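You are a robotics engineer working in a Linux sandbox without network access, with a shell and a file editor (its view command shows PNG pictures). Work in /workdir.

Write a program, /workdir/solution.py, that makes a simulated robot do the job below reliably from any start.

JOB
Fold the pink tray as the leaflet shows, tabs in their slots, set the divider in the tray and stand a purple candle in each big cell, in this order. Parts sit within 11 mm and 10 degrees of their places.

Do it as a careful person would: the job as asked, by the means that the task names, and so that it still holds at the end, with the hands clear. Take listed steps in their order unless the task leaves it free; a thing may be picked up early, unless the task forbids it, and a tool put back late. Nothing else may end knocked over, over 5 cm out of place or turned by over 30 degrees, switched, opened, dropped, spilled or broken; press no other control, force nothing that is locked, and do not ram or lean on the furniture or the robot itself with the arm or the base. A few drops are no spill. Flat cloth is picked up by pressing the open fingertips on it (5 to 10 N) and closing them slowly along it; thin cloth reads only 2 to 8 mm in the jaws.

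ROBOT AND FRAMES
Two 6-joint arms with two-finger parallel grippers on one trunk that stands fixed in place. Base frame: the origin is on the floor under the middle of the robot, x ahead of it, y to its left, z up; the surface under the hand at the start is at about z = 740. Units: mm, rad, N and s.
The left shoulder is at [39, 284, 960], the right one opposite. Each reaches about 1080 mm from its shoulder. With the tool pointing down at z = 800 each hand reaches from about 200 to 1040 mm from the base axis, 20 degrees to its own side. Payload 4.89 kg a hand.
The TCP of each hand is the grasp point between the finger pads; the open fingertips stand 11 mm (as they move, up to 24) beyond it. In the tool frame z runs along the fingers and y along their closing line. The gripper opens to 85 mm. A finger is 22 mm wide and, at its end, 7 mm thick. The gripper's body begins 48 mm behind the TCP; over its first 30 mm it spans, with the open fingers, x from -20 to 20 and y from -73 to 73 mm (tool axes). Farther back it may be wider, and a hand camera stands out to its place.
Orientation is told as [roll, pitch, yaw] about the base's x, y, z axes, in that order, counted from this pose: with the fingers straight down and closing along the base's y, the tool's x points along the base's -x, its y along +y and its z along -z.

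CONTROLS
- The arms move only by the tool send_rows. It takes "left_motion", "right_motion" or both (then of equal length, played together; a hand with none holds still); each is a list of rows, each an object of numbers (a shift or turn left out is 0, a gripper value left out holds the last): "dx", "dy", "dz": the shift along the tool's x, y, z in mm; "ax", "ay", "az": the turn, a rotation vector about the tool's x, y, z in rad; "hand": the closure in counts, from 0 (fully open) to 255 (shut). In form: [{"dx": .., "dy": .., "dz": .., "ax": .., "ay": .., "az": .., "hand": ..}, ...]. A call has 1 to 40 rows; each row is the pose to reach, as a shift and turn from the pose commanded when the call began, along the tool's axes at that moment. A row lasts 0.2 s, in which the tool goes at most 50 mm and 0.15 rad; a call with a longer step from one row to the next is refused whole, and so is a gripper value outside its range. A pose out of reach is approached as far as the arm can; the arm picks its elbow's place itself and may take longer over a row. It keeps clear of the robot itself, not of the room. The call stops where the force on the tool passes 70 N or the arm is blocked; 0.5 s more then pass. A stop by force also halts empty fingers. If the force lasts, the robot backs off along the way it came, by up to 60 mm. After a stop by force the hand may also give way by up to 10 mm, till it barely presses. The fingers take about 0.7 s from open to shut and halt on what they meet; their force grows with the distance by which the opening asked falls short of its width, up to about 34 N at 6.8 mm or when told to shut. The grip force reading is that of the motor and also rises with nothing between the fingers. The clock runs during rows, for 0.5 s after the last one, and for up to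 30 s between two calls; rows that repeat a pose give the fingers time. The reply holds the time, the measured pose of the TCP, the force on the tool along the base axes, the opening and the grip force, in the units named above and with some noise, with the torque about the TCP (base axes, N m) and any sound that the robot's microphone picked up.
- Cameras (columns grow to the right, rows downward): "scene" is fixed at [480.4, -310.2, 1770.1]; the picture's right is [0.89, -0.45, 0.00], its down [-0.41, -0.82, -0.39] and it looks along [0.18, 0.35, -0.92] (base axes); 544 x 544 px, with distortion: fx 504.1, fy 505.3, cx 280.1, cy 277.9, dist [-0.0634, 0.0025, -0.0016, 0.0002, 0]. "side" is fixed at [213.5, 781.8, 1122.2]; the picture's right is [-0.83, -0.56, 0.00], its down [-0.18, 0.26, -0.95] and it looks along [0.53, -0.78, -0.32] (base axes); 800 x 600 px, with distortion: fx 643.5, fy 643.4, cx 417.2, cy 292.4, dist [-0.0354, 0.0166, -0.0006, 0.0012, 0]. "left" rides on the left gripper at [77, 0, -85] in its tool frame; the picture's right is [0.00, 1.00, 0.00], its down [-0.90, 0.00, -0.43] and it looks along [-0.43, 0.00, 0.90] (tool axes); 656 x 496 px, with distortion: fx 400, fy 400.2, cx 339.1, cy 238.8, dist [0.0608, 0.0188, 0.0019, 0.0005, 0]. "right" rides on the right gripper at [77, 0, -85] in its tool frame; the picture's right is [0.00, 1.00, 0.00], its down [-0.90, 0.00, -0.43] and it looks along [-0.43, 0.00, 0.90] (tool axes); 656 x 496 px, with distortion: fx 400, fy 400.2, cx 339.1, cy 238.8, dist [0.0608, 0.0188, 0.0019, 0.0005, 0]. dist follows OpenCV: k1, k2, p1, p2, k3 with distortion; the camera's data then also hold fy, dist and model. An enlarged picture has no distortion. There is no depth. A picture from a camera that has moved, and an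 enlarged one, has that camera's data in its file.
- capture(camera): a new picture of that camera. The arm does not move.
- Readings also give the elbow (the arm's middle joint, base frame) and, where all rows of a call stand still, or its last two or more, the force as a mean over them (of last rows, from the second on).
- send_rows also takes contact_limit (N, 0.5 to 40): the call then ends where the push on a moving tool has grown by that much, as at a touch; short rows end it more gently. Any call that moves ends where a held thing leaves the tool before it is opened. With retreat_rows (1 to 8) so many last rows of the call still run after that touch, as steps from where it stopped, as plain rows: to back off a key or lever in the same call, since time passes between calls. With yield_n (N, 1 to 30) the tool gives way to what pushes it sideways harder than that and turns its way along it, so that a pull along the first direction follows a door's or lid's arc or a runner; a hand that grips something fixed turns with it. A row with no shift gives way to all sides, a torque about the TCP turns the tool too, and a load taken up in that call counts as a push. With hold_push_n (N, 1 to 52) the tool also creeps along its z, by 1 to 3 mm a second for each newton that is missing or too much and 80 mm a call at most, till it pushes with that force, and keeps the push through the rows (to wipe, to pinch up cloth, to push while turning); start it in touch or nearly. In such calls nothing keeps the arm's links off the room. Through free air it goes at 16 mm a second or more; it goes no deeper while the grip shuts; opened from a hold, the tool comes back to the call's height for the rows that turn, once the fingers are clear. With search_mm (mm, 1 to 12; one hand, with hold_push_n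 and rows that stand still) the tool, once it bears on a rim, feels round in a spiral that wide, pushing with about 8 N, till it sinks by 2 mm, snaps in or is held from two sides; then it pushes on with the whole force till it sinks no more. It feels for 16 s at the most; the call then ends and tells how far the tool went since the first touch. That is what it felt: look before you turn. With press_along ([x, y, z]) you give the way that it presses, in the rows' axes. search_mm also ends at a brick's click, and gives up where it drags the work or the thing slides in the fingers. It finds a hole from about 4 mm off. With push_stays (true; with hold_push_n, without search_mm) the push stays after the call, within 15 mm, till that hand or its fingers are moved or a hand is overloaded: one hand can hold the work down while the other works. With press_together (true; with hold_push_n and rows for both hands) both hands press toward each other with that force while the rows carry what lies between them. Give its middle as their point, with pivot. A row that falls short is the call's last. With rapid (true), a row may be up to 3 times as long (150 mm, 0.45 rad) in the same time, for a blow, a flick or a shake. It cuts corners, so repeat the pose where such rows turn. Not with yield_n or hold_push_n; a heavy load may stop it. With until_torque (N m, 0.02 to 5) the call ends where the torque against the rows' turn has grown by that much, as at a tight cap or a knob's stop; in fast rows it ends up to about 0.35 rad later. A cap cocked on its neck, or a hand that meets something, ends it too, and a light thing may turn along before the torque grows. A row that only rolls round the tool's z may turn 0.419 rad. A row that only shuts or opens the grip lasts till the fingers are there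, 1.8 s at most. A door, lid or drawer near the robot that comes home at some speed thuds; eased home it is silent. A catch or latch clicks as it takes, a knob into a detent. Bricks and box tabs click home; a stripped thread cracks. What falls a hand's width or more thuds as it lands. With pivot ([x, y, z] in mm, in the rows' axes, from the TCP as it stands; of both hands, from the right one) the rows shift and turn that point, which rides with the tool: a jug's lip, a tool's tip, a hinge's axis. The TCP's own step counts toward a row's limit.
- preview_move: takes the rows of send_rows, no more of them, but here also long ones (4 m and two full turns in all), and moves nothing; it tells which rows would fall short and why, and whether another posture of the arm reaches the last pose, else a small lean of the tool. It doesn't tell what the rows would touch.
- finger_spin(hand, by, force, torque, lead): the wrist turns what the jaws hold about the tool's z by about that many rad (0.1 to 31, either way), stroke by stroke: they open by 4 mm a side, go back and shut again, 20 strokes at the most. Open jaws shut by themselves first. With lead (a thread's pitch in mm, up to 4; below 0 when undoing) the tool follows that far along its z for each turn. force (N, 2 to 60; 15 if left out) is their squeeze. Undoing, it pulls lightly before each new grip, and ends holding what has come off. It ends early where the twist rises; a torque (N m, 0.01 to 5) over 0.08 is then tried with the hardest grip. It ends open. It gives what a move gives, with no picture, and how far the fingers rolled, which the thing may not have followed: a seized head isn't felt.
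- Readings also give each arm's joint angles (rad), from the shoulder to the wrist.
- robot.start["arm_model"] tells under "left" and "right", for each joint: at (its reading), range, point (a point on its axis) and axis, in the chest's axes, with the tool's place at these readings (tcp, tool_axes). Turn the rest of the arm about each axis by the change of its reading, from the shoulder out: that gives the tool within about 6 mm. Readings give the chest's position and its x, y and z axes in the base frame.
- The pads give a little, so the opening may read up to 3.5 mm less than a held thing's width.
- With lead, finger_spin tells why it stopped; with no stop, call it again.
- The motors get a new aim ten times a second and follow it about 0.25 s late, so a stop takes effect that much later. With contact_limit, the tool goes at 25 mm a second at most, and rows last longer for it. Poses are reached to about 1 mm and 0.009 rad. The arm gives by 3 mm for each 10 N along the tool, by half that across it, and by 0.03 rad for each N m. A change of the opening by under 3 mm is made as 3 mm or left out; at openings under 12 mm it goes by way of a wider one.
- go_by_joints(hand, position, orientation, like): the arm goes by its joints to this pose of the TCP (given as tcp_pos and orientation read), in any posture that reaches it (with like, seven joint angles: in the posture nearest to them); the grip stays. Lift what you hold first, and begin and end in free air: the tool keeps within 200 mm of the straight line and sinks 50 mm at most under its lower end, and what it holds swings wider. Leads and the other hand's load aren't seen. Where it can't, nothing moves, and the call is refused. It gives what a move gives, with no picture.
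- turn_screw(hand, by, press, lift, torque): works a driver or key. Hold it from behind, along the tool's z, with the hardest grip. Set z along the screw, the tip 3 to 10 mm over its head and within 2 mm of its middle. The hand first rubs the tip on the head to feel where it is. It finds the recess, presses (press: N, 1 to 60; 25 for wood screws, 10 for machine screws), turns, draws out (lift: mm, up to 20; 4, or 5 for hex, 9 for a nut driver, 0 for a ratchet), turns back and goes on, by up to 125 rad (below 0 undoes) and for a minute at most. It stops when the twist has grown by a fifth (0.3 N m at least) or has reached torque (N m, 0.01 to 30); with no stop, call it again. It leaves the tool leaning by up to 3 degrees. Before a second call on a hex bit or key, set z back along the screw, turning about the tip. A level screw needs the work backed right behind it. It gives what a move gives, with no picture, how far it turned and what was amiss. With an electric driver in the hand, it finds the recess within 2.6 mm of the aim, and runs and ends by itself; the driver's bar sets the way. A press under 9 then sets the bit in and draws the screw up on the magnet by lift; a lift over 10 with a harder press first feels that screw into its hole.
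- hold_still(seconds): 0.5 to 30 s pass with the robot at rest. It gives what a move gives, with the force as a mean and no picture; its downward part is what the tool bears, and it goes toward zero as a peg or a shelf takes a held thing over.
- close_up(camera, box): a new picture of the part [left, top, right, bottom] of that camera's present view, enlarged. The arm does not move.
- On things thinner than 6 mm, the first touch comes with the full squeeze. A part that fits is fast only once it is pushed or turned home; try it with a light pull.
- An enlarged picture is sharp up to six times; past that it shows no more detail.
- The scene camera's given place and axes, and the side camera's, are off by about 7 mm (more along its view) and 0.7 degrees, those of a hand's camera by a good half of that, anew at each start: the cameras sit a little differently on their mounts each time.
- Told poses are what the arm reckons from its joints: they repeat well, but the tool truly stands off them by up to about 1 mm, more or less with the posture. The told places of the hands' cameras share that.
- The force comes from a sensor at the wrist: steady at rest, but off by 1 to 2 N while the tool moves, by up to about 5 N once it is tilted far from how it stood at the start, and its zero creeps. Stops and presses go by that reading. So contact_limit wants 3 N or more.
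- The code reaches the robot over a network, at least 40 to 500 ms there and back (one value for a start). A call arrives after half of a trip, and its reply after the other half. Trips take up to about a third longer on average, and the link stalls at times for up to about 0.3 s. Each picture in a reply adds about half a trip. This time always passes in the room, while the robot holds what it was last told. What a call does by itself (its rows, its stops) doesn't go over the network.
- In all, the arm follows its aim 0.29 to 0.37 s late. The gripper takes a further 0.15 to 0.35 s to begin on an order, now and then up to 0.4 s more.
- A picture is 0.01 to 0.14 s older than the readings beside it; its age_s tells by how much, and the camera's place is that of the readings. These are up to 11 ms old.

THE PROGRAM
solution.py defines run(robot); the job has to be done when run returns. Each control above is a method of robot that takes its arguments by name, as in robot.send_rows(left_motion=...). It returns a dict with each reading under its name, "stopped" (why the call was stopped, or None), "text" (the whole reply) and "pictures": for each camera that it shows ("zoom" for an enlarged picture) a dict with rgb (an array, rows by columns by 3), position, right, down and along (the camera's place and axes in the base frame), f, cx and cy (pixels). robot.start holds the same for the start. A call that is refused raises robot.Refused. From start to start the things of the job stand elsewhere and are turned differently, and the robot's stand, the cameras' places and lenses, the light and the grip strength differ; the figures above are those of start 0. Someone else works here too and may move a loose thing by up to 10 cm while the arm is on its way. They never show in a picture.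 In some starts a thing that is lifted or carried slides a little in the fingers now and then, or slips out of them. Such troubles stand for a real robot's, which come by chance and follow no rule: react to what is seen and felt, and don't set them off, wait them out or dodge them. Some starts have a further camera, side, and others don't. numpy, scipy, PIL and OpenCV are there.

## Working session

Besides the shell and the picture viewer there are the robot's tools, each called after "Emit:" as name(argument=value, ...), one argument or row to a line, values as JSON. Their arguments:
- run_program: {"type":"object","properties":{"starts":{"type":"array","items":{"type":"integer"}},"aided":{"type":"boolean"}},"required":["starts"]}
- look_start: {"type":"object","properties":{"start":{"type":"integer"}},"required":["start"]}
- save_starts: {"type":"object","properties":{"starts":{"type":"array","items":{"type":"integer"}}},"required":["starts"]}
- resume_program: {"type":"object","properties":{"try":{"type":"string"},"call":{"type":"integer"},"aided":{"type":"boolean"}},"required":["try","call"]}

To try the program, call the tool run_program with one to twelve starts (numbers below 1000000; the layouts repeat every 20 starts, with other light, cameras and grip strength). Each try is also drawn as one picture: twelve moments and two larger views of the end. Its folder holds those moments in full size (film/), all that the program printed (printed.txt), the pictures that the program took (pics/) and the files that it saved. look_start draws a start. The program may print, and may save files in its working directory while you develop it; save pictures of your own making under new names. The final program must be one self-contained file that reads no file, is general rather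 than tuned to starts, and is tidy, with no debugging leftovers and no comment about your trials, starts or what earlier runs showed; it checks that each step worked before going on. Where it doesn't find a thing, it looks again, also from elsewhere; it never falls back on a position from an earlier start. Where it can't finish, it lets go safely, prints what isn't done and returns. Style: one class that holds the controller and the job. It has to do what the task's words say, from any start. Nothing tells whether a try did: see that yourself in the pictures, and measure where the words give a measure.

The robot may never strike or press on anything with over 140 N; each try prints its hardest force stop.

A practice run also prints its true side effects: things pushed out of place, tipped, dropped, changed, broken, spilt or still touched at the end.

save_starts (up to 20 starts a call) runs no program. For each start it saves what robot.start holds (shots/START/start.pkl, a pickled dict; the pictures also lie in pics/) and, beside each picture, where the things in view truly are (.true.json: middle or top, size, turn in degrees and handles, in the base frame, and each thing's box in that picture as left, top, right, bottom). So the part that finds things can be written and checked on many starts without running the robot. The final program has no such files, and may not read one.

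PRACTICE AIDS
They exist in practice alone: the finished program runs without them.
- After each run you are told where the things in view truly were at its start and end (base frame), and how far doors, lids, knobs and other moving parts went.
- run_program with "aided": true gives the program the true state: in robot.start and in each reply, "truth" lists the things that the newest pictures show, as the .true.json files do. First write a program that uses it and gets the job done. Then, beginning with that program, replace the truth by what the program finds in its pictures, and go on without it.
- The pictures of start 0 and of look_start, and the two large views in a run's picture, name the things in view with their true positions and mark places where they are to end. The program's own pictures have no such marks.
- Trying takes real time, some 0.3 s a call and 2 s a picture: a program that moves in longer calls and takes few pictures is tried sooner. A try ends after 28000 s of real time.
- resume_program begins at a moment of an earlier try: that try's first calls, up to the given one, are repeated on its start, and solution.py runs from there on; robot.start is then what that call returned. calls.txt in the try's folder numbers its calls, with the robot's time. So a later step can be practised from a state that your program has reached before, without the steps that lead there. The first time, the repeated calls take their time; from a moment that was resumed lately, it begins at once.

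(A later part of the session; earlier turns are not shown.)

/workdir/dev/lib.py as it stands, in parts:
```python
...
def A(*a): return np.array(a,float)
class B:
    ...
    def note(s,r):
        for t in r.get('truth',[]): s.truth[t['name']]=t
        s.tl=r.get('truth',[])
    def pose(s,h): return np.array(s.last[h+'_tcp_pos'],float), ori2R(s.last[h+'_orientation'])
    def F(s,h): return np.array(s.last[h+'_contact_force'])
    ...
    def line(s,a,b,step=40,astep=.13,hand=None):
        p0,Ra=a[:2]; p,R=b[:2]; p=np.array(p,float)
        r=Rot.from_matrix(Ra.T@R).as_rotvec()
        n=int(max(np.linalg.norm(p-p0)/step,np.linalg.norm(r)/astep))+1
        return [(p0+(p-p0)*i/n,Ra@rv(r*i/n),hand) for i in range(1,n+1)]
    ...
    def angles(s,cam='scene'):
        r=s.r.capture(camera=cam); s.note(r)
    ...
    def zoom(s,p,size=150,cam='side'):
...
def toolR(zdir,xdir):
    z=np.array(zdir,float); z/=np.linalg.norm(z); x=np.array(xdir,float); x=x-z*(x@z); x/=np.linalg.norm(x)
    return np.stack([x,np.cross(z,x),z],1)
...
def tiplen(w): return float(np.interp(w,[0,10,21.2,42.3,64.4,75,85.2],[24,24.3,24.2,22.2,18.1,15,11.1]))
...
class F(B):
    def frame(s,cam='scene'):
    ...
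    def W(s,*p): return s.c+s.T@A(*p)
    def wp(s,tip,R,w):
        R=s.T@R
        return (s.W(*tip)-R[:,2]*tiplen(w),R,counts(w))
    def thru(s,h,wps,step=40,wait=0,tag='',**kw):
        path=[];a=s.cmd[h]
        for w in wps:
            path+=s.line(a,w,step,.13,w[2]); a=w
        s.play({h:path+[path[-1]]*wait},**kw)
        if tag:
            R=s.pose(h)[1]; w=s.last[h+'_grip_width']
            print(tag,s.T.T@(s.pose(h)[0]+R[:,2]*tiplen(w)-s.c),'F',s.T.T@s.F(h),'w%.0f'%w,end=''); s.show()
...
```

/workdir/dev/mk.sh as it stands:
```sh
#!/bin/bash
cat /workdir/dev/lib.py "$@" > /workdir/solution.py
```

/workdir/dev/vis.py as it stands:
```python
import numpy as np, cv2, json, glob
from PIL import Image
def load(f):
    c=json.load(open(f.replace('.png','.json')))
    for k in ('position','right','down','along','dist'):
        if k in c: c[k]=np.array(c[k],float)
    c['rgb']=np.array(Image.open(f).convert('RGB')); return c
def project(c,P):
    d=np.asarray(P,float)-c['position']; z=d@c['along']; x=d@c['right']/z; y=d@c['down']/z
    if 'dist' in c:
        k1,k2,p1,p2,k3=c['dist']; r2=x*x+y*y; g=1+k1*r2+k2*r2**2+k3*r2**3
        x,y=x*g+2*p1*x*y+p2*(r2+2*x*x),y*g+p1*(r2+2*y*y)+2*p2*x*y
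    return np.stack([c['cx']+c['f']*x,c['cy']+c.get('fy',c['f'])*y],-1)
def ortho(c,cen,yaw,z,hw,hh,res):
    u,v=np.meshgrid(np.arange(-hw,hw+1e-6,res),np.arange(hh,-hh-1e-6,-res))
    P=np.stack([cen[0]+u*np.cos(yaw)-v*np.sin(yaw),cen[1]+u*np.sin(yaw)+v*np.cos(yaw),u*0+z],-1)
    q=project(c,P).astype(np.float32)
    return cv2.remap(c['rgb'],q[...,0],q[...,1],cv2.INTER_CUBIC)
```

View /tmp/sheet.png

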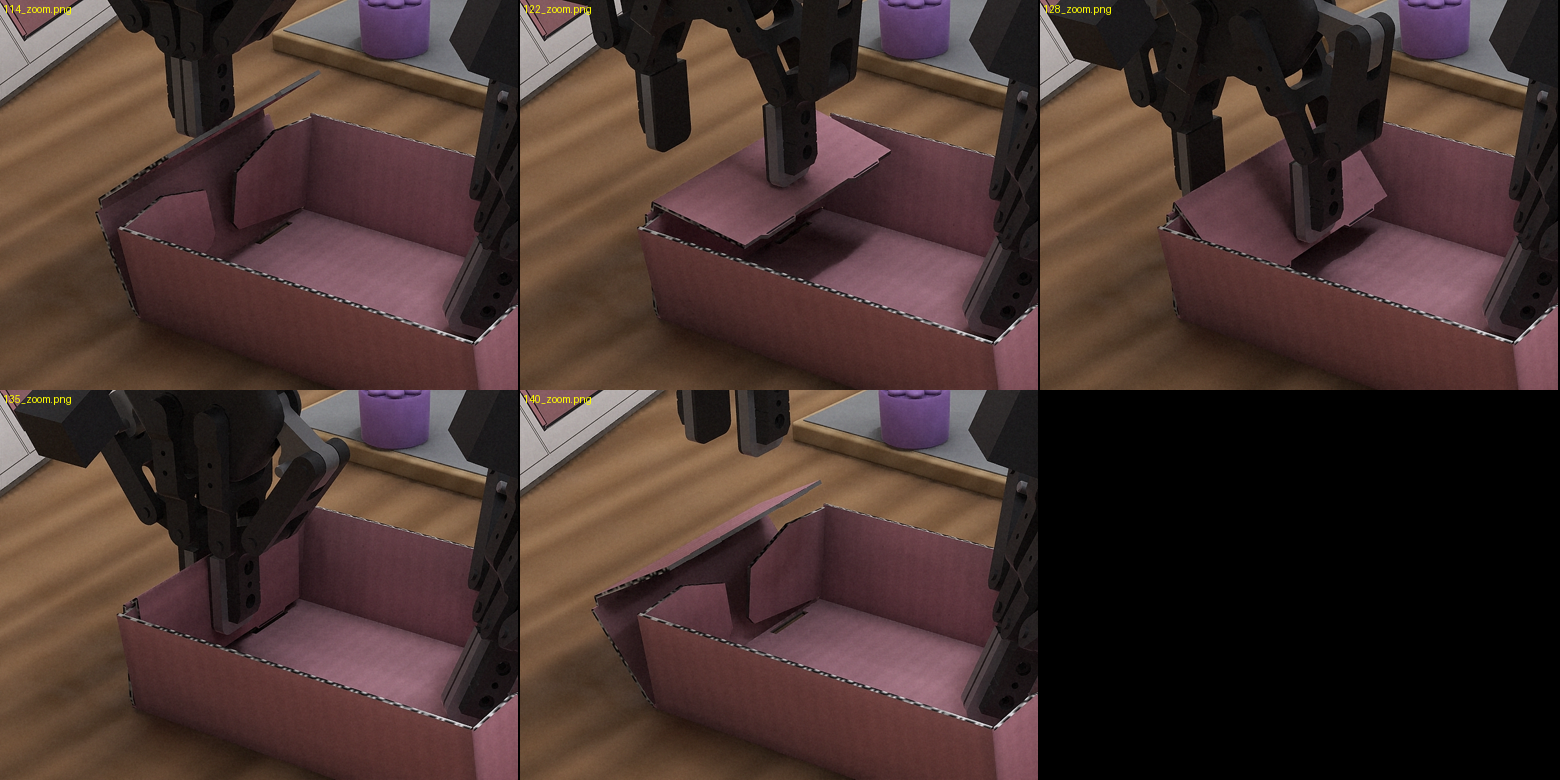

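```bash
cd /workdir; cat > dev/e10.py <<'EOF'
def ang(b,name): return ([t['now'] for t in b.tl if t['name']=='pink tray '+name]+[-99])[0]
def run(robot):
    b=F(robot); b.frame('side'); e=1
    s=e; h='left' if s>0 else 'right'; n='right' if e>0 else 'left'
    R=toolR([0,0,-1],[0,s,0])
    at=lambda q,z,w=0:b.wp((e*(q+7+w/2),0,z),R,w)
    def st(tag):
        p,Rr=b.pose(h); w=b.last[h+'_grip_width']; t=b.T.T@(p+Rr[:,2]*tiplen(w)-b.c); f=b.T.T@b.F(h)
        print(tag,'q%.1f z%.1f w%.1f Fp%.1f Fz%.1f | %.0f %.0f %.0f | bw%.0f fw%.0f e%.0f %.0f'%(e*t[0]-7-w/2,t[2],w,e*f[0],f[2],ang(b,n+' outer wall'),ang(b,n+' wall top'),ang(b,n+' inner wall'),ang(b,'back wall'),ang(b,'front wall'),ang(b,n+' back ear'),ang(b,n+' front ear')),[l for l in b.last['text'].split('\n') if 'click' in l or 'sound' in l])
    for z in (20,18,16,14,12,10,8,6):
        b.thru(h,[at(74.5,z-4,4)] if z<20 else [at(74.5,16,4)],wait=1); st(z)
    b.zoom(b.W(e*70,0,40),110); b.angles('side')
    b.thru(h,[at(66,8,22)],wait=2); st('open')
    b.thru(h,[at(66,100,22)]); st('up'); b.zoom(b.W(e*70,0,40),110)
EOF
dev/mk.sh dev/e10.py
```

```text
(no output)
```

Emit:
resume_program(
  try="017_start17",
  call=103,
  aided=true,
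)

```text
start 17: the program ran to its end; ended at 246 s after 16 calls; force stops 0; side effects: market tray is still touched; picture: runs/018_start17/film.png
truly, at the start (base frame, mm): pink tray middle [698.0, 60.0, 741.0], turned -23.0 degrees; card divider middle [614.0, -168.0, 762.0], turned 96.0 degrees; blossom candle middle [653.0, -342.0, 759.0], turned -6.0 degrees; blossom candle middle [756.0, -136.0, 773.0], turned 170.0 degrees; blossom candle middle [801.0, -261.0, 773.0], turned 42.0 degrees; pink tray left wall top middle [574.0, 114.0, 741.0], turned to -0.0 degrees (shut 90.0, open 0.0); pink tray left back ear middle [630.0, 174.0, 741.0], turned to 0.0 degrees (shut 90.0, open 0.0); pink tray left inner wall middle [551.0, 124.0, 741.0], turned to -0.0 degrees (shut 90.0, open 0.0); pink tray left outer wall middle [598.0, 103.0, 741.0], turned to 0.0 degrees (shut 90.0, open 0.0); pink tray left front ear middle [568.0, 31.0, 741.0], turned to -0.0 degrees (shut 90.0, open 0.0); pink tray back wall middle [730.0, 133.0, 741.0], turned to -0.0 degrees (shut 90.0, open 0.0); pink tray front wall middle [666.0, -13.0, 741.0], turned to -0.0 degrees (shut 90.0, open 0.0); candle board middle [715.0, -213.0, 746.0], turned -94.0 degrees; pink tray right back ear middle [828.0, 89.0, 741.0], turned to -0.0 degrees (shut 90.0, open 0.0); pink tray right outer wall middle [798.0, 16.0, 741.0], turned to 0.0 degrees (shut 90.0, open 0.0); pink tray right front ear middle [766.0, -54.0, 741.0], turned to -0.0 degrees (shut 90.0, open 0.0)
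truly, at the end (base frame, mm): pink tray middle [619.0, 87.0, 741.0], turned -1.0 degrees; card divider middle [614.0, -168.0, 762.0], turned 96.0 degrees; blossom candle middle [653.0, -342.0, 759.0], turned -6.0 degrees; blossom candle middle [756.0, -136.0, 773.0], turned 170.0 degrees; blossom candle middle [801.0, -261.0, 773.0], turned 42.0 degrees; pink tray left front ear middle [533.0, 54.0, 766.0], turned to 86.4 degrees (shut 90.0, open 0.0); pink tray left back ear middle [534.0, 124.0, 766.0], turned to 86.4 degrees (shut 90.0, open 0.0); pink tray left outer wall middle [509.0, 89.0, 741.0], turned to 0.5 degrees (shut 90.0, open 0.0); pink tray front wall middle [617.0, 28.0, 764.0], turned to 82.5 degrees (shut 90.0, open 0.0); pink tray right inner wall middle [713.0, 86.0, 792.0], turned to 74.0 degrees (shut 90.0, open 0.0); pink tray back wall middle [620.0, 147.0, 764.0], turned to 82.5 degrees (shut 90.0, open 0.0); pink tray right wall top middle [734.0, 85.0, 781.0], turned to 30.1 degrees (shut 90.0, open 0.0); pink tray left wall top middle [483.0, 90.0, 741.0], turned to -0.1 degrees (shut 90.0, open 0.0); pink tray right front ear middle [703.0, 51.0, 766.0], turned to 87.1 degrees (shut 90.0, open 0.0); pink tray right back ear middle [704.0, 121.0, 766.0], turned to 87.1 degrees (shut 90.0, open 0.0); pink tray right outer wall middle [719.0, 86.0, 760.0], turned to 52.0 degrees (shut 90.0, open 0.0)
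truly, parts that move: pink tray left wall top turns from 90 (shut) to 0 (open) degrees: -0 at the start, -0.1 to -0 on the way, -0.1 at the end; pink tray left back ear turns from 90 (shut) to 0 (open) degrees: 0 at the start, 0 to 86.5 on the way, 86.4 at the end; pink tray left inner wall turns from 90 (shut) to 0 (open) degrees: -0 at the start, -0 to -0 on the way, 0 at the end; pink tray left outer wall turns from 90 (shut) to 0 (open) degrees: 0 at the start, 0 to 0.5 on the way, 0.5 at the end; pink tray left front ear turns from 90 (shut) to 0 (open) degrees: -0 at the start, -0 to 86.5 on the way, 86.4 at the end; pink tray back wall turns from 90 (shut) to 0 (open) degrees: -0 at the start, -0 to 82.5 on the way, 82.5 at the end; pink tray front wall turns from 90 (shut) to 0 (open) degrees: -0 at the start, -0 to 82.5 on the way, 82.5 at the end; pink tray right back ear turns from 90 (shut) to 0 (open) degrees: -0 at the start, -0 to 90 on the way, 87.1 at the end
frame [618.   87.6 740. ] -1.0 False
    bw=81 fw=81 lbe=86 lfe=86 rbe=90 rfe=90 riw=126 row=90 rwt=41 tray [618.0, 88.0, 741.0] -1.0 tilt 0
20 q73.2 z14.9 w6.4 Fp-5.2 Fz0.0 | 90 53 126 | bw82 fw82 e90 90 []
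18 q73.3 z14.8 w6.4 Fp-6.6 Fz0.9 | 90 54 125 | bw82 fw82 e90 90 []
16 q73.4 z14.8 w6.4 Fp-5.2 Fz4.7 | 90 55 125 | bw82 fw82 e90 90 []
14 q73.5 z14.8 w6.4 Fp-8.9 Fz9.6 | 90 55 124 | bw82 fw82 e90 90 []
12 q73.5 z14.7 w6.4 Fp-7.6 Fz13.3 | 90 56 124 | bw82 fw82 e90 90 []
10 q73.3 z13.5 w6.4 Fp-7.7 Fz14.7 | 90 57 123 | bw82 fw82 e90 90 []
8 q73.4 z12.4 w6.4 Fp-6.6 Fz14.6 | 90 57 122 | bw82 fw82 e90 90 []
6 q73.6 z10.4 w6.4 Fp-7.1 Fz14.8 | 90 58 121 | bw82 fw82 e90 90 []
open q67.4 z9.1 w21.5 Fp-1.3 Fz-0.3 | 90 50 120 | bw82 fw82 e90 90 []
up q66.8 z101.5 w21.5 Fp-0.2 Fz-0.4 | 52 30 74 | bw82 fw82 e87 87 []
```

```bash
cd /workdir; cat > dev/e10.py <<'EOF'
def ang(b,name): return ([t['now'] for t in b.tl if t['name']=='pink tray '+name]+[-99])[0]
def run(robot):
    b=F(robot); b.frame('side'); e=1
    s=e; h='left' if s>0 else 'right'; n='right' if e>0 else 'left'; g='right' if s>0 else 'left'
    R=toolR([0,0,-1],[0,s,0])
    at=lambda q,z,w=0:b.wp((e*(q+7+w/2),0,z),R,w)
    def st(tag,h=h):
        p,Rr=b.pose(h); w=b.last[h+'_grip_width']; t=b.T.T@(p+Rr[:,2]*tiplen(w)-b.c); f=b.T.T@b.F(h)
        print(tag,'q%.1f z%.1f w%.1f Fp%.1f Fz%.1f | %.0f %.0f %.0f | bw%.0f fw%.0f e%.0f %.0f'%(e*t[0]-7-w/2,t[2],w,e*f[0],f[2],ang(b,n+' outer wall'),ang(b,n+' wall top'),ang(b,n+' inner wall'),ang(b,'back wall'),ang(b,'front wall'),ang(b,n+' back ear'),ang(b,n+' front ear')),[l for l in b.last['text'].split('\n') if 'click' in l or 'sound' in l])
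    b.thru(h,[at(72.3,16,8.5)],wait=2); st('cage')
    t=40*D; P=toolR([0,s*np.sin(t),-np.cos(t)],[0,-s,0])
    pr=lambda z:b.wp(A(e*83.5,-s*30,z)+11*A(0,-s*np.cos(t),-np.sin(t))*-1+A(0,-s*17,0),P,0)
    pr=lambda z:b.wp(A(e*83.5,-s*40,z)-11*P[:,0],P,0)
    p,Rg=b.cmd[g]
    b.thru(g,[(p+A(0,0,70),Rg,None),b.wp((0,-s*100,100),P,0),b.wp((e*83.5,-s*80,100),P,0),pr(62)]); st('above',g)
    for z in (54,52,50,48,46,44,42,40,38):
        b.thru(g,[pr(z)],wait=1); st(z,g)
    b.zoom(b.W(e*70,0,40),110); b.angles('side')
    b.thru(g,[pr(62),b.wp((e*83.5,-s*120,120),P,0)])
    b.thru(h,[at(66,16,22)],wait=2); st('open')
    b.thru(h,[at(66,100,22)]); st('up'); b.zoom(b.W(e*70,0,40),110)
EOF
dev/mk.sh dev/e10.py
```

```text
(no output)
```

Emit:
resume_program(
  try="017_start17",
  call=103,
  aided=true,
)

```text
start 17: the program ran to its end; ended at 253 s after 20 calls; force stops 0; side effects: market tray right side is still touched; market tray right inner is still touched; picture: runs/019_start17/film.png
truly, at the start (base frame, mm): pink tray middle [698.0, 60.0, 741.0], turned -23.0 degrees; card divider middle [614.0, -168.0, 762.0], turned 96.0 degrees; blossom candle middle [653.0, -342.0, 759.0], turned -6.0 degrees; blossom candle middle [756.0, -136.0, 773.0], turned 170.0 degrees; blossom candle middle [801.0, -261.0, 773.0], turned 42.0 degrees; pink tray left wall top middle [574.0, 114.0, 741.0], turned to -0.0 degrees (shut 90.0, open 0.0); pink tray left back ear middle [630.0, 174.0, 741.0], turned to 0.0 degrees (shut 90.0, open 0.0); pink tray left inner wall middle [551.0, 124.0, 741.0], turned to -0.0 degrees (shut 90.0, open 0.0); pink tray left outer wall middle [598.0, 103.0, 741.0], turned to 0.0 degrees (shut 90.0, open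 0.0); pink tray left front ear middle [568.0, 31.0, 741.0], turned to -0.0 degrees (shut 90.0, open 0.0); pink tray back wall middle [730.0, 133.0, 741.0], turned to -0.0 degrees (shut 90.0, open 0.0); pink tray front wall middle [666.0, -13.0, 741.0], turned to -0.0 degrees (shut 90.0, open 0.0); candle board middle [715.0, -213.0, 746.0], turned -94.0 degrees; pink tray right back ear middle [828.0, 89.0, 741.0], turned to -0.0 degrees (shut 90.0, open 0.0); pink tray right outer wall middle [798.0, 16.0, 741.0], turned to 0.0 degrees (shut 90.0, open 0.0); pink tray right front ear middle [766.0, -54.0, 741.0], turned to -0.0 degrees (shut 90.0, open 0.0)
truly, at the end (base frame, mm): pink tray middle [639.0, 88.0, 794.0], turned -1.0 degrees; card divider middle [614.0, -168.0, 762.0], turned 96.0 degrees; blossom candle middle [653.0, -342.0, 759.0], turned -6.0 degrees; blossom candle middle [756.0, -136.0, 773.0], turned 170.0 degrees; blossom candle middle [801.0, -261.0, 773.0], turned 42.0 degrees; pink tray right wall top middle [704.0, 86.0, 868.0], turned to 51.6 degrees (shut 90.0, open 0.0); pink tray right inner wall middle [695.0, 86.0, 847.0], turned to 94.9 degrees (shut 90.0, open 0.0); pink tray right outer wall middle [713.0, 86.0, 845.0], turned to 87.4 degrees (shut 90.0, open 0.0); pink tray right back ear middle [710.0, 121.0, 845.0], turned to 89.1 degrees (shut 90.0, open 0.0); pink tray back wall middle [632.0, 146.0, 816.0], turned to 83.6 degrees (shut 90.0, open 0.0); pink tray front wall middle [630.0, 29.0, 815.0], turned to 83.5 degrees (shut 90.0, open 0.0); pink tray left front ear middle [550.0, 54.0, 788.0], turned to 86.2 degrees (shut 90.0, open 0.0); pink tray left back ear middle [551.0, 123.0, 788.0], turned to 86.1 degrees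 (shut 90.0, open 0.0); pink tray left outer wall middle [536.0, 89.0, 757.0], turned to 0.4 degrees (shut 90.0, open 0.0); candle board middle [715.0, -213.0, 746.0], turned -94.0 degrees; pink tray left wall top middle [512.0, 90.0, 749.0], turned to -0.1 degrees (shut 90.0, open 0.0)
truly, parts that move: pink tray left wall top turns from 90 (shut) to 0 (open) degrees: -0 at the start, -0.1 to -0 on the way, -0.1 at the end; pink tray left back ear turns from 90 (shut) to 0 (open) degrees: 0 at the start, 0 to 86.4 on the way, 86.1 at the end; pink tray left inner wall turns from 90 (shut) to 0 (open) degrees: -0 at the start, -0 to -0 on the way, -0 at the end; pink tray left outer wall turns from 90 (shut) to 0 (open) degrees: 0 at the start, 0 to 0.5 on the way, 0.4 at the end; pink tray left front ear turns from 90 (shut) to 0 (open) degrees: -0 at the start, -0 to 86.4 on the way, 86.2 at the end; pink tray back wall turns from 90 (shut) to 0 (open) degrees: -0 at the start, -0 to 83.6 on the way, 83.6 at the end; pink tray front wall turns from 90 (shut) to 0 (open) degrees: -0 at the start, -0 to 83.6 on the way, 83.5 at the end; pink tray right back ear turns from 90 (shut) to 0 (open) degrees: -0 at the start, -0 to 89.9 on the way, 89.1 at the end
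frame [618.   87.6 740. ] -1.0 False
    bw=81 fw=81 lbe=86 lfe=86 rbe=90 rfe=90 riw=126 row=90 rwt=41 tray [618.0, 88.0, 741.0] -1.0 tilt 0
cage q71.6 z15.6 w8.7 Fp-5.2 Fz-2.2 | 91 48 128 | bw82 fw82 e90 90 []
above q76.4 z58.5 w0.0 Fp-2.6 Fz2.7 | 90 48 125 | bw82 fw82 e90 90 []
54 q76.2 z57.3 w0.0 Fp-4.4 Fz16.0 | 90 52 122 | bw82 fw82 e90 90 []
52 q75.9 z56.7 w0.0 Fp-5.8 Fz19.3 | 90 63 112 | bw83 fw83 e90 90 []
50 q76.3 z56.3 w0.0 Fp-7.1 Fz22.3 | 90 68 108 | bw83 fw83 e90 90 []
48 q76.1 z55.6 w0.0 Fp-7.5 Fz23.8 | 90 74 102 | bw83 fw83 e90 90 []
46 q76.2 z55.5 w0.0 Fp-8.7 Fz28.7 | 89 75 101 | bw84 fw84 e89 89 []
44 q76.1 z55.4 w0.0 Fp-8.8 Fz32.8 | 89 75 101 | bw84 fw84 e89 89 []
42 q76.3 z55.4 w0.0 Fp-10.1 Fz36.5 | 89 75 101 | bw84 fw84 e89 89 []
40 q76.3 z55.3 w0.0 Fp-10.8 Fz40.5 | 89 75 101 | bw84 fw84 e89 89 []
38 q76.3 z55.3 w0.0 Fp-11.1 Fz44.9 | 89 75 101 | bw84 fw84 e89 89 []
open q67.1 z17.7 w22.0 Fp0.2 Fz0.3 | 88 56 99 | bw84 fw84 e89 89 []
up q67.6 z101.0 w21.5 Fp-0.1 Fz-0.5 | 87 52 95 | bw84 fw84 e89 89 []
```

```bash
cd /workdir; python - <<'EOF'
s=open('dev/e10.py').read()
s=s.replace("""    for z in (54,52,50,48,46,44,42,40,38):
        b.thru(g,[pr(z)],wait=1); st(z,g)
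""","""    b.thru(g,[pr(47)],step=4,wait=1); st(47,g)
    for w in (5,0):
        b.thru(h,[at(76.5-w/2,16,w)],wait=3); st(w); st(w,g); print(b.last['text'][-300:])
""").replace("b.thru(h,[at(66,16,22)],wait=2); st('open')\n    b.thru(h,[at(66,100,22)])","b.thru(h,[at(56,16,40)],wait=2); st('open')\n    b.thru(h,[at(56,100,40)])")
open('dev/e10.py','w').write(s)
EOF
dev/mk.sh dev/e10.py
```

```text
(no output)
```

Emit:
resume_program(
  try="017_start17",
  call=103,
  aided=true,
)

```text
start 17: the program ran to its end; ended at 248 s after 14 calls; force stops 0; side effects: none; picture: runs/020_start17/film.png
truly, at the start (base frame, mm): pink tray middle [698.0, 60.0, 741.0], turned -23.0 degrees; card divider middle [614.0, -168.0, 762.0], turned 96.0 degrees; blossom candle middle [653.0, -342.0, 759.0], turned -6.0 degrees; blossom candle middle [756.0, -136.0, 773.0], turned 170.0 degrees; blossom candle middle [801.0, -261.0, 773.0], turned 42.0 degrees; pink tray left wall top middle [574.0, 114.0, 741.0], turned to -0.0 degrees (shut 90.0, open 0.0); pink tray left back ear middle [630.0, 174.0, 741.0], turned to 0.0 degrees (shut 90.0, open 0.0); pink tray left inner wall middle [551.0, 124.0, 741.0], turned to -0.0 degrees (shut 90.0, open 0.0); pink tray left outer wall middle [598.0, 103.0, 741.0], turned to 0.0 degrees (shut 90.0, open 0.0); pink tray left front ear middle [568.0, 31.0, 741.0], turned to -0.0 degrees (shut 90.0, open 0.0); pink tray back wall middle [730.0, 133.0, 741.0], turned to -0.0 degrees (shut 90.0, open 0.0); pink tray front wall middle [666.0, -13.0, 741.0], turned to -0.0 degrees (shut 90.0, open 0.0); candle board middle [715.0, -213.0, 746.0], turned -94.0 degrees; pink tray right back ear middle [828.0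, 89.0, 741.0], turned to -0.0 degrees (shut 90.0, open 0.0); pink tray right outer wall middle [798.0, 16.0, 741.0], turned to 0.0 degrees (shut 90.0, open 0.0); pink tray right front ear middle [766.0, -54.0, 741.0], turned to -0.0 degrees (shut 90.0, open 0.0)
truly, at the end (base frame, mm): pink tray middle [621.0, 87.0, 741.0], turned -1.0 degrees; card divider middle [614.0, -168.0, 762.0], turned 96.0 degrees; blossom candle middle [653.0, -342.0, 759.0], turned -6.0 degrees; blossom candle middle [756.0, -136.0, 773.0], turned 170.0 degrees; blossom candle middle [801.0, -261.0, 773.0], turned 42.0 degrees; pink tray right inner wall middle [712.0, 86.0, 788.0], turned to 72.5 degrees (shut 90.0, open 0.0); pink tray right wall top middle [735.0, 86.0, 781.0], turned to 42.2 degrees (shut 90.0, open 0.0); pink tray right front ear middle [705.0, 52.0, 766.0], turned to 86.2 degrees (shut 90.0, open 0.0); pink tray right back ear middle [706.0, 121.0, 765.0], turned to 86.6 degrees (shut 90.0, open 0.0); pink tray right outer wall middle [721.0, 86.0, 760.0], turned to 52.0 degrees (shut 90.0, open 0.0); pink tray front wall middle [620.0, 29.0, 764.0], turned to 83.7 degrees (shut 90.0, open 0.0); pink tray back wall middle [621.0, 146.0, 764.0], turned to 83.8 degrees (shut 90.0, open 0.0); pink tray left front ear middle [535.0, 54.0, 766.0], turned to 86.2 degrees (shut 90.0, open 0.0); pink tray left back ear middle [536.0, 123.0, 765.0], turned to 86.2 degrees (shut 90.0, open 0.0); candle board middle [715.0, -213.0, 746.0], turned -94.0 degrees; pink tray left outer wall middle [511.0, 89.0, 741.0], turned to 0.7 degrees (shut 90.0, open 0.0)
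truly, parts that move: pink tray left wall top turns from 90 (shut) to 0 (open) degrees: -0 at the start, -0.1 to -0 on the way, -0.1 at the end; pink tray left back ear turns from 90 (shut) to 0 (open) degrees: 0 at the start, 0 to 86.4 on the way, 86.2 at the end; pink tray left inner wall turns from 90 (shut) to 0 (open) degrees: -0 at the start, -0 to -0 on the way, -0 at the end; pink tray left outer wall turns from 90 (shut) to 0 (open) degrees: 0 at the start, 0 to 0.7 on the way, 0.7 at the end; pink tray left front ear turns from 90 (shut) to 0 (open) degrees: -0 at the start, -0 to 86.4 on the way, 86.2 at the end; pink tray back wall turns from 90 (shut) to 0 (open) degrees: -0 at the start, -0 to 83.8 on the way, 83.8 at the end; pink tray front wall turns from 90 (shut) to 0 (open) degrees: -0 at the start, -0 to 83.8 on the way, 83.7 at the end; pink tray right back ear turns from 90 (shut) to 0 (open) degrees: -0 at the start, -0 to 89.9 on the way, 86.6 at the end
frame [618.   87.6 740. ] -1.0 False
    bw=81 fw=81 lbe=86 lfe=86 rbe=90 rfe=90 riw=126 row=90 rwt=41 tray [618.0, 88.0, 741.0] -1.0 tilt 0
cage q71.6 z15.6 w8.7 Fp-5.2 Fz-2.2 | 91 48 128 | bw82 fw82 e90 90 []
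above q76.4 z58.5 w0.0 Fp-2.6 Fz2.7 | 90 48 125 | bw82 fw82 e90 90 []
47 q76.5 z56.2 w0.0 Fp-7.5 Fz29.6 | 90 64 112 | bw83 fw83 e90 90 []
5 q75.5 z17.5 w6.7 Fp3.6 Fz0.0 | 90 76 105 | bw83 fw83 e90 90 []
5 q76.0 z55.5 w0.0 Fp-8.6 Fz27.1 | 90 76 105 | bw83 fw83 e90 90 []

right_finger_force: 29.2
right_joint angles: [0.251, 0.829, 0.0, 1.51, 2.559, 0.892, -1.232]
right_elbow: [362.0, -336.0, 1247.0]
left joints allow a turn about the tool's z of: [1.745, -4.363]
chest position: [-0.7, 0.2, 959.9]
chest axes: [[1.0, 0.0, 0.0007], [0.0, 1.0, 0.0], [-0.0007, 0.0, 1.0]]
0 q75.6 z17.5 w6.4 Fp3.9 Fz0.0 | 90 79 101 | bw84 fw84 e90 90 []
0 q75.5 z55.2 w0.0 Fp-9.8 Fz26.5 | 90 79 101 | bw84 fw84 e90 90 []
0
right_finger_force: 29.3
right_joint angles: [0.251, 0.829, 0.0, 1.51, 2.559, 0.894, -1.23]
right_elbow: [362.1, -335.1, 1247.0]
left joints allow a turn about the tool's z of: [1.745, -4.363]
chest position: [-0.7, 0.2, 959.9]
chest axes: [[1.0, 0.0, 0.0007], [0.0, 1.0, 0.0], [-0.0007, 0.0, 1.0]]
open q57.6 z17.0 w40.3 Fp-0.4 Fz0.9 | 88 56 95 | bw84 fw84 e89 89 []
up q57.2 z101.6 w40.0 Fp-0.9 Fz-0.7 | 52 42 72 | bw84 fw84 e87 86 []
```

```bash
cd /workdir; sed -n 104,112p runs/020_start17/calls.txt | tr '\n' ';'; python - <<'EOF'
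s=open('dev/e10.py').read()
s=s.replace("""    for w in (5,0):
        b.thru(h,[at(76.5-w/2,16,w)],wait=3); st(w); st(w,g); print(b.last['text'][-300:])
""","""    for z in (16,13,10,7,4):
        b.thru(h,[at(76.5,z,0)],wait=3); st(z); st(z,g); print([l for l in b.last['text'].split('\\n') if not l.startswith(('left','right','chest','time'))])
""")
open('dev/e10.py','w').write(s)
EOF
dev/mk.sh dev/e10.py
```

```text
104 232.4 s capture;105 233.8 s send_rows;106 237.4 s send_rows;107 239.1 s send_rows;108 241.0 s send_rows;109 243.0 s send_rows;110 243.1 s capture;111 243.2 s close_up;112 243.3 s capture;
```

Emit:
resume_program(
  try="017_start17",
  call=103,
  aided=true,
)

```text
start 17: the program ran to its end; ended at 252 s after 17 calls; force stops 0; side effects: market tray right side is still touched; market tray right inner is still touched; picture: runs/021_start17/film.png
truly, at the start (base frame, mm): pink tray middle [698.0, 60.0, 741.0], turned -23.0 degrees; card divider middle [614.0, -168.0, 762.0], turned 96.0 degrees; blossom candle middle [653.0, -342.0, 759.0], turned -6.0 degrees; blossom candle middle [756.0, -136.0, 773.0], turned 170.0 degrees; blossom candle middle [801.0, -261.0, 773.0], turned 42.0 degrees; pink tray left wall top middle [574.0, 114.0, 741.0], turned to -0.0 degrees (shut 90.0, open 0.0); pink tray left back ear middle [630.0, 174.0, 741.0], turned to 0.0 degrees (shut 90.0, open 0.0); pink tray left inner wall middle [551.0, 124.0, 741.0], turned to -0.0 degrees (shut 90.0, open 0.0); pink tray left outer wall middle [598.0, 103.0, 741.0], turned to 0.0 degrees (shut 90.0, open 0.0); pink tray left front ear middle [568.0, 31.0, 741.0], turned to -0.0 degrees (shut 90.0, open 0.0); pink tray back wall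 middle [730.0, 133.0, 741.0], turned to -0.0 degrees (shut 90.0, open 0.0); pink tray front wall middle [666.0, -13.0, 741.0], turned to -0.0 degrees (shut 90.0, open 0.0); candle board middle [715.0, -213.0, 746.0], turned -94.0 degrees; pink tray right back ear middle [828.0, 89.0, 741.0], turned to -0.0 degrees (shut 90.0, open 0.0); pink tray right outer wall middle [798.0, 16.0, 741.0], turned to 0.0 degrees (shut 90.0, open 0.0); pink tray right front ear middle [766.0, -54.0, 741.0], turned to -0.0 degrees (shut 90.0, open 0.0)
truly, at the end (base frame, mm): pink tray middle [637.0, 87.0, 816.0], turned -1.0 degrees; card divider middle [614.0, -168.0, 762.0], turned 96.0 degrees; blossom candle middle [653.0, -342.0, 759.0], turned -6.0 degrees; blossom candle middle [801.0, -261.0, 773.0], turned 42.0 degrees; pink tray right inner wall middle [701.0, 86.0, 862.0], turned to 84.4 degrees (shut 90.0, open 0.0); pink tray right wall top middle [721.0, 86.0, 874.0], turned to 42.7 degrees (shut 90.0, open 0.0); pink tray right outer wall middle [722.0, 86.0, 849.0], turned to 83.3 degrees (shut 90.0, open 0.0); pink tray right back ear middle [718.0, 120.0, 850.0], turned to 88.4 degrees (shut 90.0, open 0.0); pink tray front wall middle [633.0, 29.0, 840.0], turned to 83.7 degrees (shut 90.0, open 0.0); pink tray back wall middle [635.0, 146.0, 840.0], turned to 83.7 degrees (shut 90.0, open 0.0); pink tray left front ear middle [549.0, 54.0, 831.0], turned to 86.2 degrees (shut 90.0, open 0.0); pink tray left back ear middle [550.0, 123.0, 831.0], turned to 86.2 degrees (shut 90.0, open 0.0); pink tray left outer wall middle [528.0, 89.0, 805.0], turned to 0.4 degrees (shut 90.0, open 0.0); candle board middle [715.0, -213.0, 746.0], turned -94.0 degrees; pink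 tray left wall top middle [502.0, 90.0, 802.0], turned to -0.1 degrees (shut 90.0, open 0.0); pink tray left inner wall middle [477.0, 90.0, 799.0], turned to 0.0 degrees (shut 90.0, open 0.0)
truly, parts that move: pink tray left wall top turns from 90 (shut) to 0 (open) degrees: -0 at the start, -0.1 to -0 on the way, -0.1 at the end; pink tray left back ear turns from 90 (shut) to 0 (open) degrees: 0 at the start, 0 to 86.4 on the way, 86.2 at the end; pink tray left inner wall turns from 90 (shut) to 0 (open) degrees: -0 at the start, -0 to -0 on the way, 0 at the end; pink tray left outer wall turns from 90 (shut) to 0 (open) degrees: 0 at the start, 0 to 0.5 on the way, 0.4 at the end; pink tray left front ear turns from 90 (shut) to 0 (open) degrees: -0 at the start, -0 to 86.4 on the way, 86.2 at the end; pink tray back wall turns from 90 (shut) to 0 (open) degrees: -0 at the start, -0 to 83.8 on the way, 83.7 at the end; pink tray front wall turns from 90 (shut) to 0 (open) degrees: -0 at the start, -0 to 83.8 on the way, 83.7 at the end; pink tray right back ear turns from 90 (shut) to 0 (open) degrees: -0 at the start, -0 to 89.9 on the way, 88.4 at the end
frame [618.   87.6 740. ] -1.0 False
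    bw=81 fw=81 lbe=86 lfe=86 rbe=90 rfe=90 riw=126 row=90 rwt=41 tray [618.0, 88.0, 741.0] -1.0 tilt 0
cage q71.6 z15.6 w8.7 Fp-5.2 Fz-2.2 | 91 48 128 | bw82 fw82 e90 90 []
above q76.0 z58.5 w0.0 Fp-3.0 Fz3.3 | 90 48 125 | bw82 fw82 e90 90 []
47 q76.5 z56.0 w0.0 Fp-8.1 Fz28.0 | 90 64 112 | bw83 fw83 e90 90 []
16 q76.0 z17.7 w6.4 Fp4.3 Fz0.1 | 90 68 112 | bw83 fw83 e90 90 []
16 q75.7 z55.8 w0.0 Fp-11.0 Fz27.1 | 90 68 112 | bw83 fw83 e90 90 []
[]
13 q76.0 z17.4 w6.4 Fp2.6 Fz6.0 | 90 68 112 | bw83 fw83 e90 90 []
13 q75.9 z55.7 w0.0 Fp-10.2 Fz26.6 | 90 68 112 | bw83 fw83 e90 90 []
[]
10 q76.2 z17.3 w6.4 Fp0.9 Fz12.1 | 90 69 111 | bw83 fw83 e90 90 []
10 q76.1 z55.7 w0.0 Fp-9.5 Fz25.6 | 90 69 111 | bw83 fw83 e90 90 []
[]
7 q76.5 z17.1 w6.4 Fp-1.0 Fz18.1 | 90 72 109 | bw83 fw83 e90 90 []
7 q76.2 z55.5 w0.0 Fp-8.6 Fz25.1 | 90 72 109 | bw83 fw83 e90 90 []
[]
4 q76.7 z16.7 w6.4 Fp1.1 Fz20.8 | 90 76 104 | bw84 fw84 e90 90 []
4 q76.4 z55.1 w0.0 Fp-9.0 Fz24.2 | 90 76 104 | bw84 fw84 e90 90 []
[]
open q56.8 z16.6 w40.9 Fp-0.3 Fz-0.2 | 85 47 85 | bw84 fw84 e89 89 []
up q57.1 z101.1 w40.9 Fp-0.4 Fz-0.6 | 83 43 84 | bw84 fw84 e88 88 []
```

```bash
cd /workdir; cat > dev/e10.py <<'EOF'
def ang(b,name): return ([t['now'] for t in b.tl if t['name']=='pink tray '+name]+[-99])[0]
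def run(robot):
    b=F(robot); b.frame('side'); e=1
    s=e; h='left' if s>0 else 'right'; n='right' if e>0 else 'left'; g='right' if s>0 else 'left'
    R=toolR([0,0,-1],[0,s,0])
    at=lambda q,z,w=0:b.wp((e*(q+7+w/2),0,z),R,w)
    def st(tag):
        w=b.last[h+'_grip_width']
        print(tag,'w%.1f'%w,b.F(h),b.F(g),'| %.1f %.1f %.1f | bw%.1f fw%.1f e%.0f %.0f'%(ang(b,n+' outer wall'),ang(b,n+' wall top'),ang(b,n+' inner wall'),ang(b,'back wall'),ang(b,'front wall'),ang(b,n+' back ear'),ang(b,n+' front ear')),[l for l in b.last['text'].split('\n') if not l.startswith(('left','right','chest','time'))])
    t=40*D; P=toolR([0,s*np.sin(t),-np.cos(t)],[0,-s,0])
    pr=lambda z:b.wp(A(e*81,-s*40,z)-11*P[:,0],P,0)
    st('s')
    b.thru(g,[pr(42)],step=2,wait=2); st('press')
    b.thru(h,[at(76.5-2,16,4)],wait=4); st('pinch')
    b.last=robot.hold_still(seconds=3); b.note(b.last); st('wait')
    b.zoom(b.W(e*70,0,30),80); b.angles('side')
    b.thru(g,[pr(35)],step=2,wait=2); st('press')
    b.thru(h,[at(76.5-4,16,8)],wait=4); st('loose')
    b.thru(h,[at(76.5,16,0)],wait=4); st('pinch')
    b.thru(h,[at(76.5-8,16,16)],wait=4); st('loose')
    b.zoom(b.W(e*70,0,30),80); b.angles('side')
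    b.thru(g,[pr(62),b.wp((e*83.5,-s*120,120),P,0)]); st('off')
    b.thru(h,[at(46,16,60)],wait=2); st('open')
EOF
dev/mk.sh dev/e10.py
```

```text
(no output)
```

Emit:
resume_program(
  try="020_start17",
  call=107,
  aided=true,
)

```text
start 17: the program ran to its end; ended at 260 s after 16 calls; force stops 0; side effects: none; picture: runs/022_start17/film.png
truly, at the start (base frame, mm): pink tray middle [698.0, 60.0, 741.0], turned -23.0 degrees; card divider middle [614.0, -168.0, 762.0], turned 96.0 degrees; blossom candle middle [653.0, -342.0, 759.0], turned -6.0 degrees; blossom candle middle [756.0, -136.0, 773.0], turned 170.0 degrees; blossom candle middle [801.0, -261.0, 773.0], turned 42.0 degrees; pink tray left wall top middle [574.0, 114.0, 741.0], turned to -0.0 degrees (shut 90.0, open 0.0); pink tray left back ear middle [630.0, 174.0, 741.0], turned to 0.0 degrees (shut 90.0, open 0.0); pink tray left inner wall middle [551.0, 124.0, 741.0], turned to -0.0 degrees (shut 90.0, open 0.0); pink tray left outer wall middle [598.0, 103.0, 741.0], turned to 0.0 degrees (shut 90.0, open 0.0); pink tray left front ear middle [568.0, 31.0, 741.0], turned to -0.0 degrees (shut 90.0, open 0.0); pink tray back wall middle [730.0, 133.0, 741.0], turned to -0.0 degrees (shut 90.0, open 0.0); pink tray front wall middle [666.0, -13.0, 741.0], turned to -0.0 degrees (shut 90.0, open 0.0); candle board middle [715.0, -213.0, 746.0], turned -94.0 degrees; pink tray right back ear middle [828.0, 89.0, 741.0], turned to -0.0 degrees (shut 90.0, open 0.0); pink tray right outer wall middle [798.0, 16.0, 741.0], turned to 0.0 degrees (shut 90.0, open 0.0); pink tray right front ear middle [766.0, -54.0, 741.0], turned to -0.0 degrees (shut 90.0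, open 0.0)
truly, at the end (base frame, mm): pink tray middle [625.0, 85.0, 741.0], turned 1.0 degrees; card divider middle [614.0, -168.0, 762.0], turned 96.0 degrees; blossom candle middle [653.0, -342.0, 759.0], turned -6.0 degrees; blossom candle middle [756.0, -136.0, 773.0], turned 170.0 degrees; blossom candle middle [801.0, -261.0, 773.0], turned 42.0 degrees; pink tray right inner wall middle [706.0, 87.0, 764.0], turned to 83.2 degrees (shut 90.0, open 0.0); pink tray right outer wall middle [711.0, 87.0, 765.0], turned to 89.4 degrees (shut 90.0, open 0.0); pink tray right wall top middle [708.0, 87.0, 788.0], turned to 97.3 degrees (shut 90.0, open 0.0); pink tray right back ear middle [707.0, 120.0, 764.0], turned to 89.5 degrees (shut 90.0, open 0.0); pink tray right front ear middle [709.0, 54.0, 764.0], turned to 89.5 degrees (shut 90.0, open 0.0); pink tray back wall middle [623.0, 142.0, 765.0], turned to 86.9 degrees (shut 90.0, open 0.0); pink tray front wall middle [626.0, 27.0, 765.0], turned to 86.8 degrees (shut 90.0, open 0.0); pink tray left back ear middle [539.0, 116.0, 765.0], turned to 86.3 degrees (shut 90.0, open 0.0); pink tray left front ear middle [541.0, 49.0, 765.0], turned to 86.3 degrees (shut 90.0, open 0.0); pink tray left outer wall middle [515.0, 82.0, 741.0], turned to -0.6 degrees (shut 90.0, open 0.0); candle board middle [715.0, -213.0, 746.0], turned -94.0 degrees
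truly, parts that move: pink tray left wall top turns from 90 (shut) to 0 (open) degrees: -0 at the start, -0.1 to -0 on the way, -0.1 at the end; pink tray left back ear turns from 90 (shut) to 0 (open) degrees: 0 at the start, 0 to 86.4 on the way, 86.3 at the end; pink tray left inner wall turns from 90 (shut) to 0 (open) degrees: -0 at the start, -0 to -0 on the way, -0 at the end; pink tray left outer wall turns from 90 (shut) to 0 (open) degrees: 0 at the start, -0.6 to 0.5 on the way, -0.6 at the end; pink tray left front ear turns from 90 (shut) to 0 (open) degrees: -0 at the start, -0 to 86.4 on the way, 86.3 at the end; pink tray back wall turns from 90 (shut) to 0 (open) degrees: -0 at the start, -0 to 86.9 on the way, 86.9 at the end; pink tray front wall turns from 90 (shut) to 0 (open) degrees: -0 at the start, -0 to 86.8 on the way, 86.8 at the end; pink tray right back ear turns from 90 (shut) to 0 (open) degrees: -0 at the start, -0 to 89.9 on the way, 89.5 at the end
frame [621.2  87.8 740. ] -0.4 False
    bw=83 fw=83 lbe=86 lfe=86 rbe=90 rfe=90 riw=112 row=90 rwt=64 tray [621.0, 88.0, 743.0] -1.0 tilt 1
s w8.7 [ 2.5  1.  -0.8] [-7.5 -0.9 29.6] | 90.1 64.1 111.7 | bw82.8 fw82.8 e90 90 []
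press w9.3 [ 5.4  0.6 -2.6] [-11.2  -4.3  41.5] | 89.4 74.7 101.7 | bw83.6 fw83.6 e89 89 []
 t=243.6 l p=[704.7  86.8 781.3] err=[ 0.  -0.4  1.2] F=[ 4.2 -1.1  0.8] w=6.7  ['heard: click, click']
pinch w6.7 [ 4.2 -1.1  0.8] [-11.6  -3.3  37.4] | 90.0 96.2 84.4 | bw86.5 fw86.5 e90 90 ['heard: click, click']
wait w6.7 [ 4.4 -0.9  0.5] [-12.   -3.2  37. ] | 89.5 96.9 83.6 | bw86.7 fw86.7 e90 90 []
press w7.2 [ 6.2 -1.2 -0.5] [-15.7  -2.3  51.3] | 89.5 98.0 82.5 | bw86.8 fw86.7 e90 90 []
loose w9.6 [ 8.5 -0.3 -1.5] [-13.7  -2.5  42. ] | 89.5 98.1 82.4 | bw86.8 fw86.7 e90 90 []
pinch w6.7 [ 6.6 -0.1  0.6] [-21.8  -4.3  43. ] | 89.5 98.0 82.5 | bw86.8 fw86.8 e90 90 []
loose w15.9 [ 4.7 -0.6 -1.7] [-9.  -0.9 41.2] | 89.5 98.1 82.5 | bw86.8 fw86.8 e90 90 []
off w15.1 [ 0.3 -0.9 -0.3] [-3.2  0.4  0.2] | 89.4 97.3 83.2 | bw86.9 fw86.8 e90 90 []
open w59.7 [-0.3 -0.7  0.4] [-3.1  0.3  0.1] | 89.4 97.3 83.2 | bw86.9 fw86.8 e90 90 []
```

```bash
cd /workdir; cat > /tmp/a.py <<'EOF'
import sys; sys.path.insert(0,'dev')
from vis import *
T=[]
for i in range(20):
    c=load(f'shots/{i}/pics/000_scene.png')
    im=ortho(c,(700,0),-np.pi/2,740,780,390,4)[:195,:390].copy()
    for y in (-600,-300,0,300,600): cv2.line(im,(int((780-y)/4),0),(int((780-y)/4),6),(255,255,0),1)
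    for x in (400,600,800,1000): cv2.line(im,(0,int((1090-x)/4)),(6,int((1090-x)/4)),(255,255,0),1)
    cv2.putText(im,str(i),(10,20),0,.6,(0,255,0),2); T.append(im)
Image.fromarray(np.vstack([np.hstack(T[i:i+4]) for i in range(0,20,4)])).save('/tmp/o.png')
EOF
python /tmp/a.py
```

```text
(no output)
```

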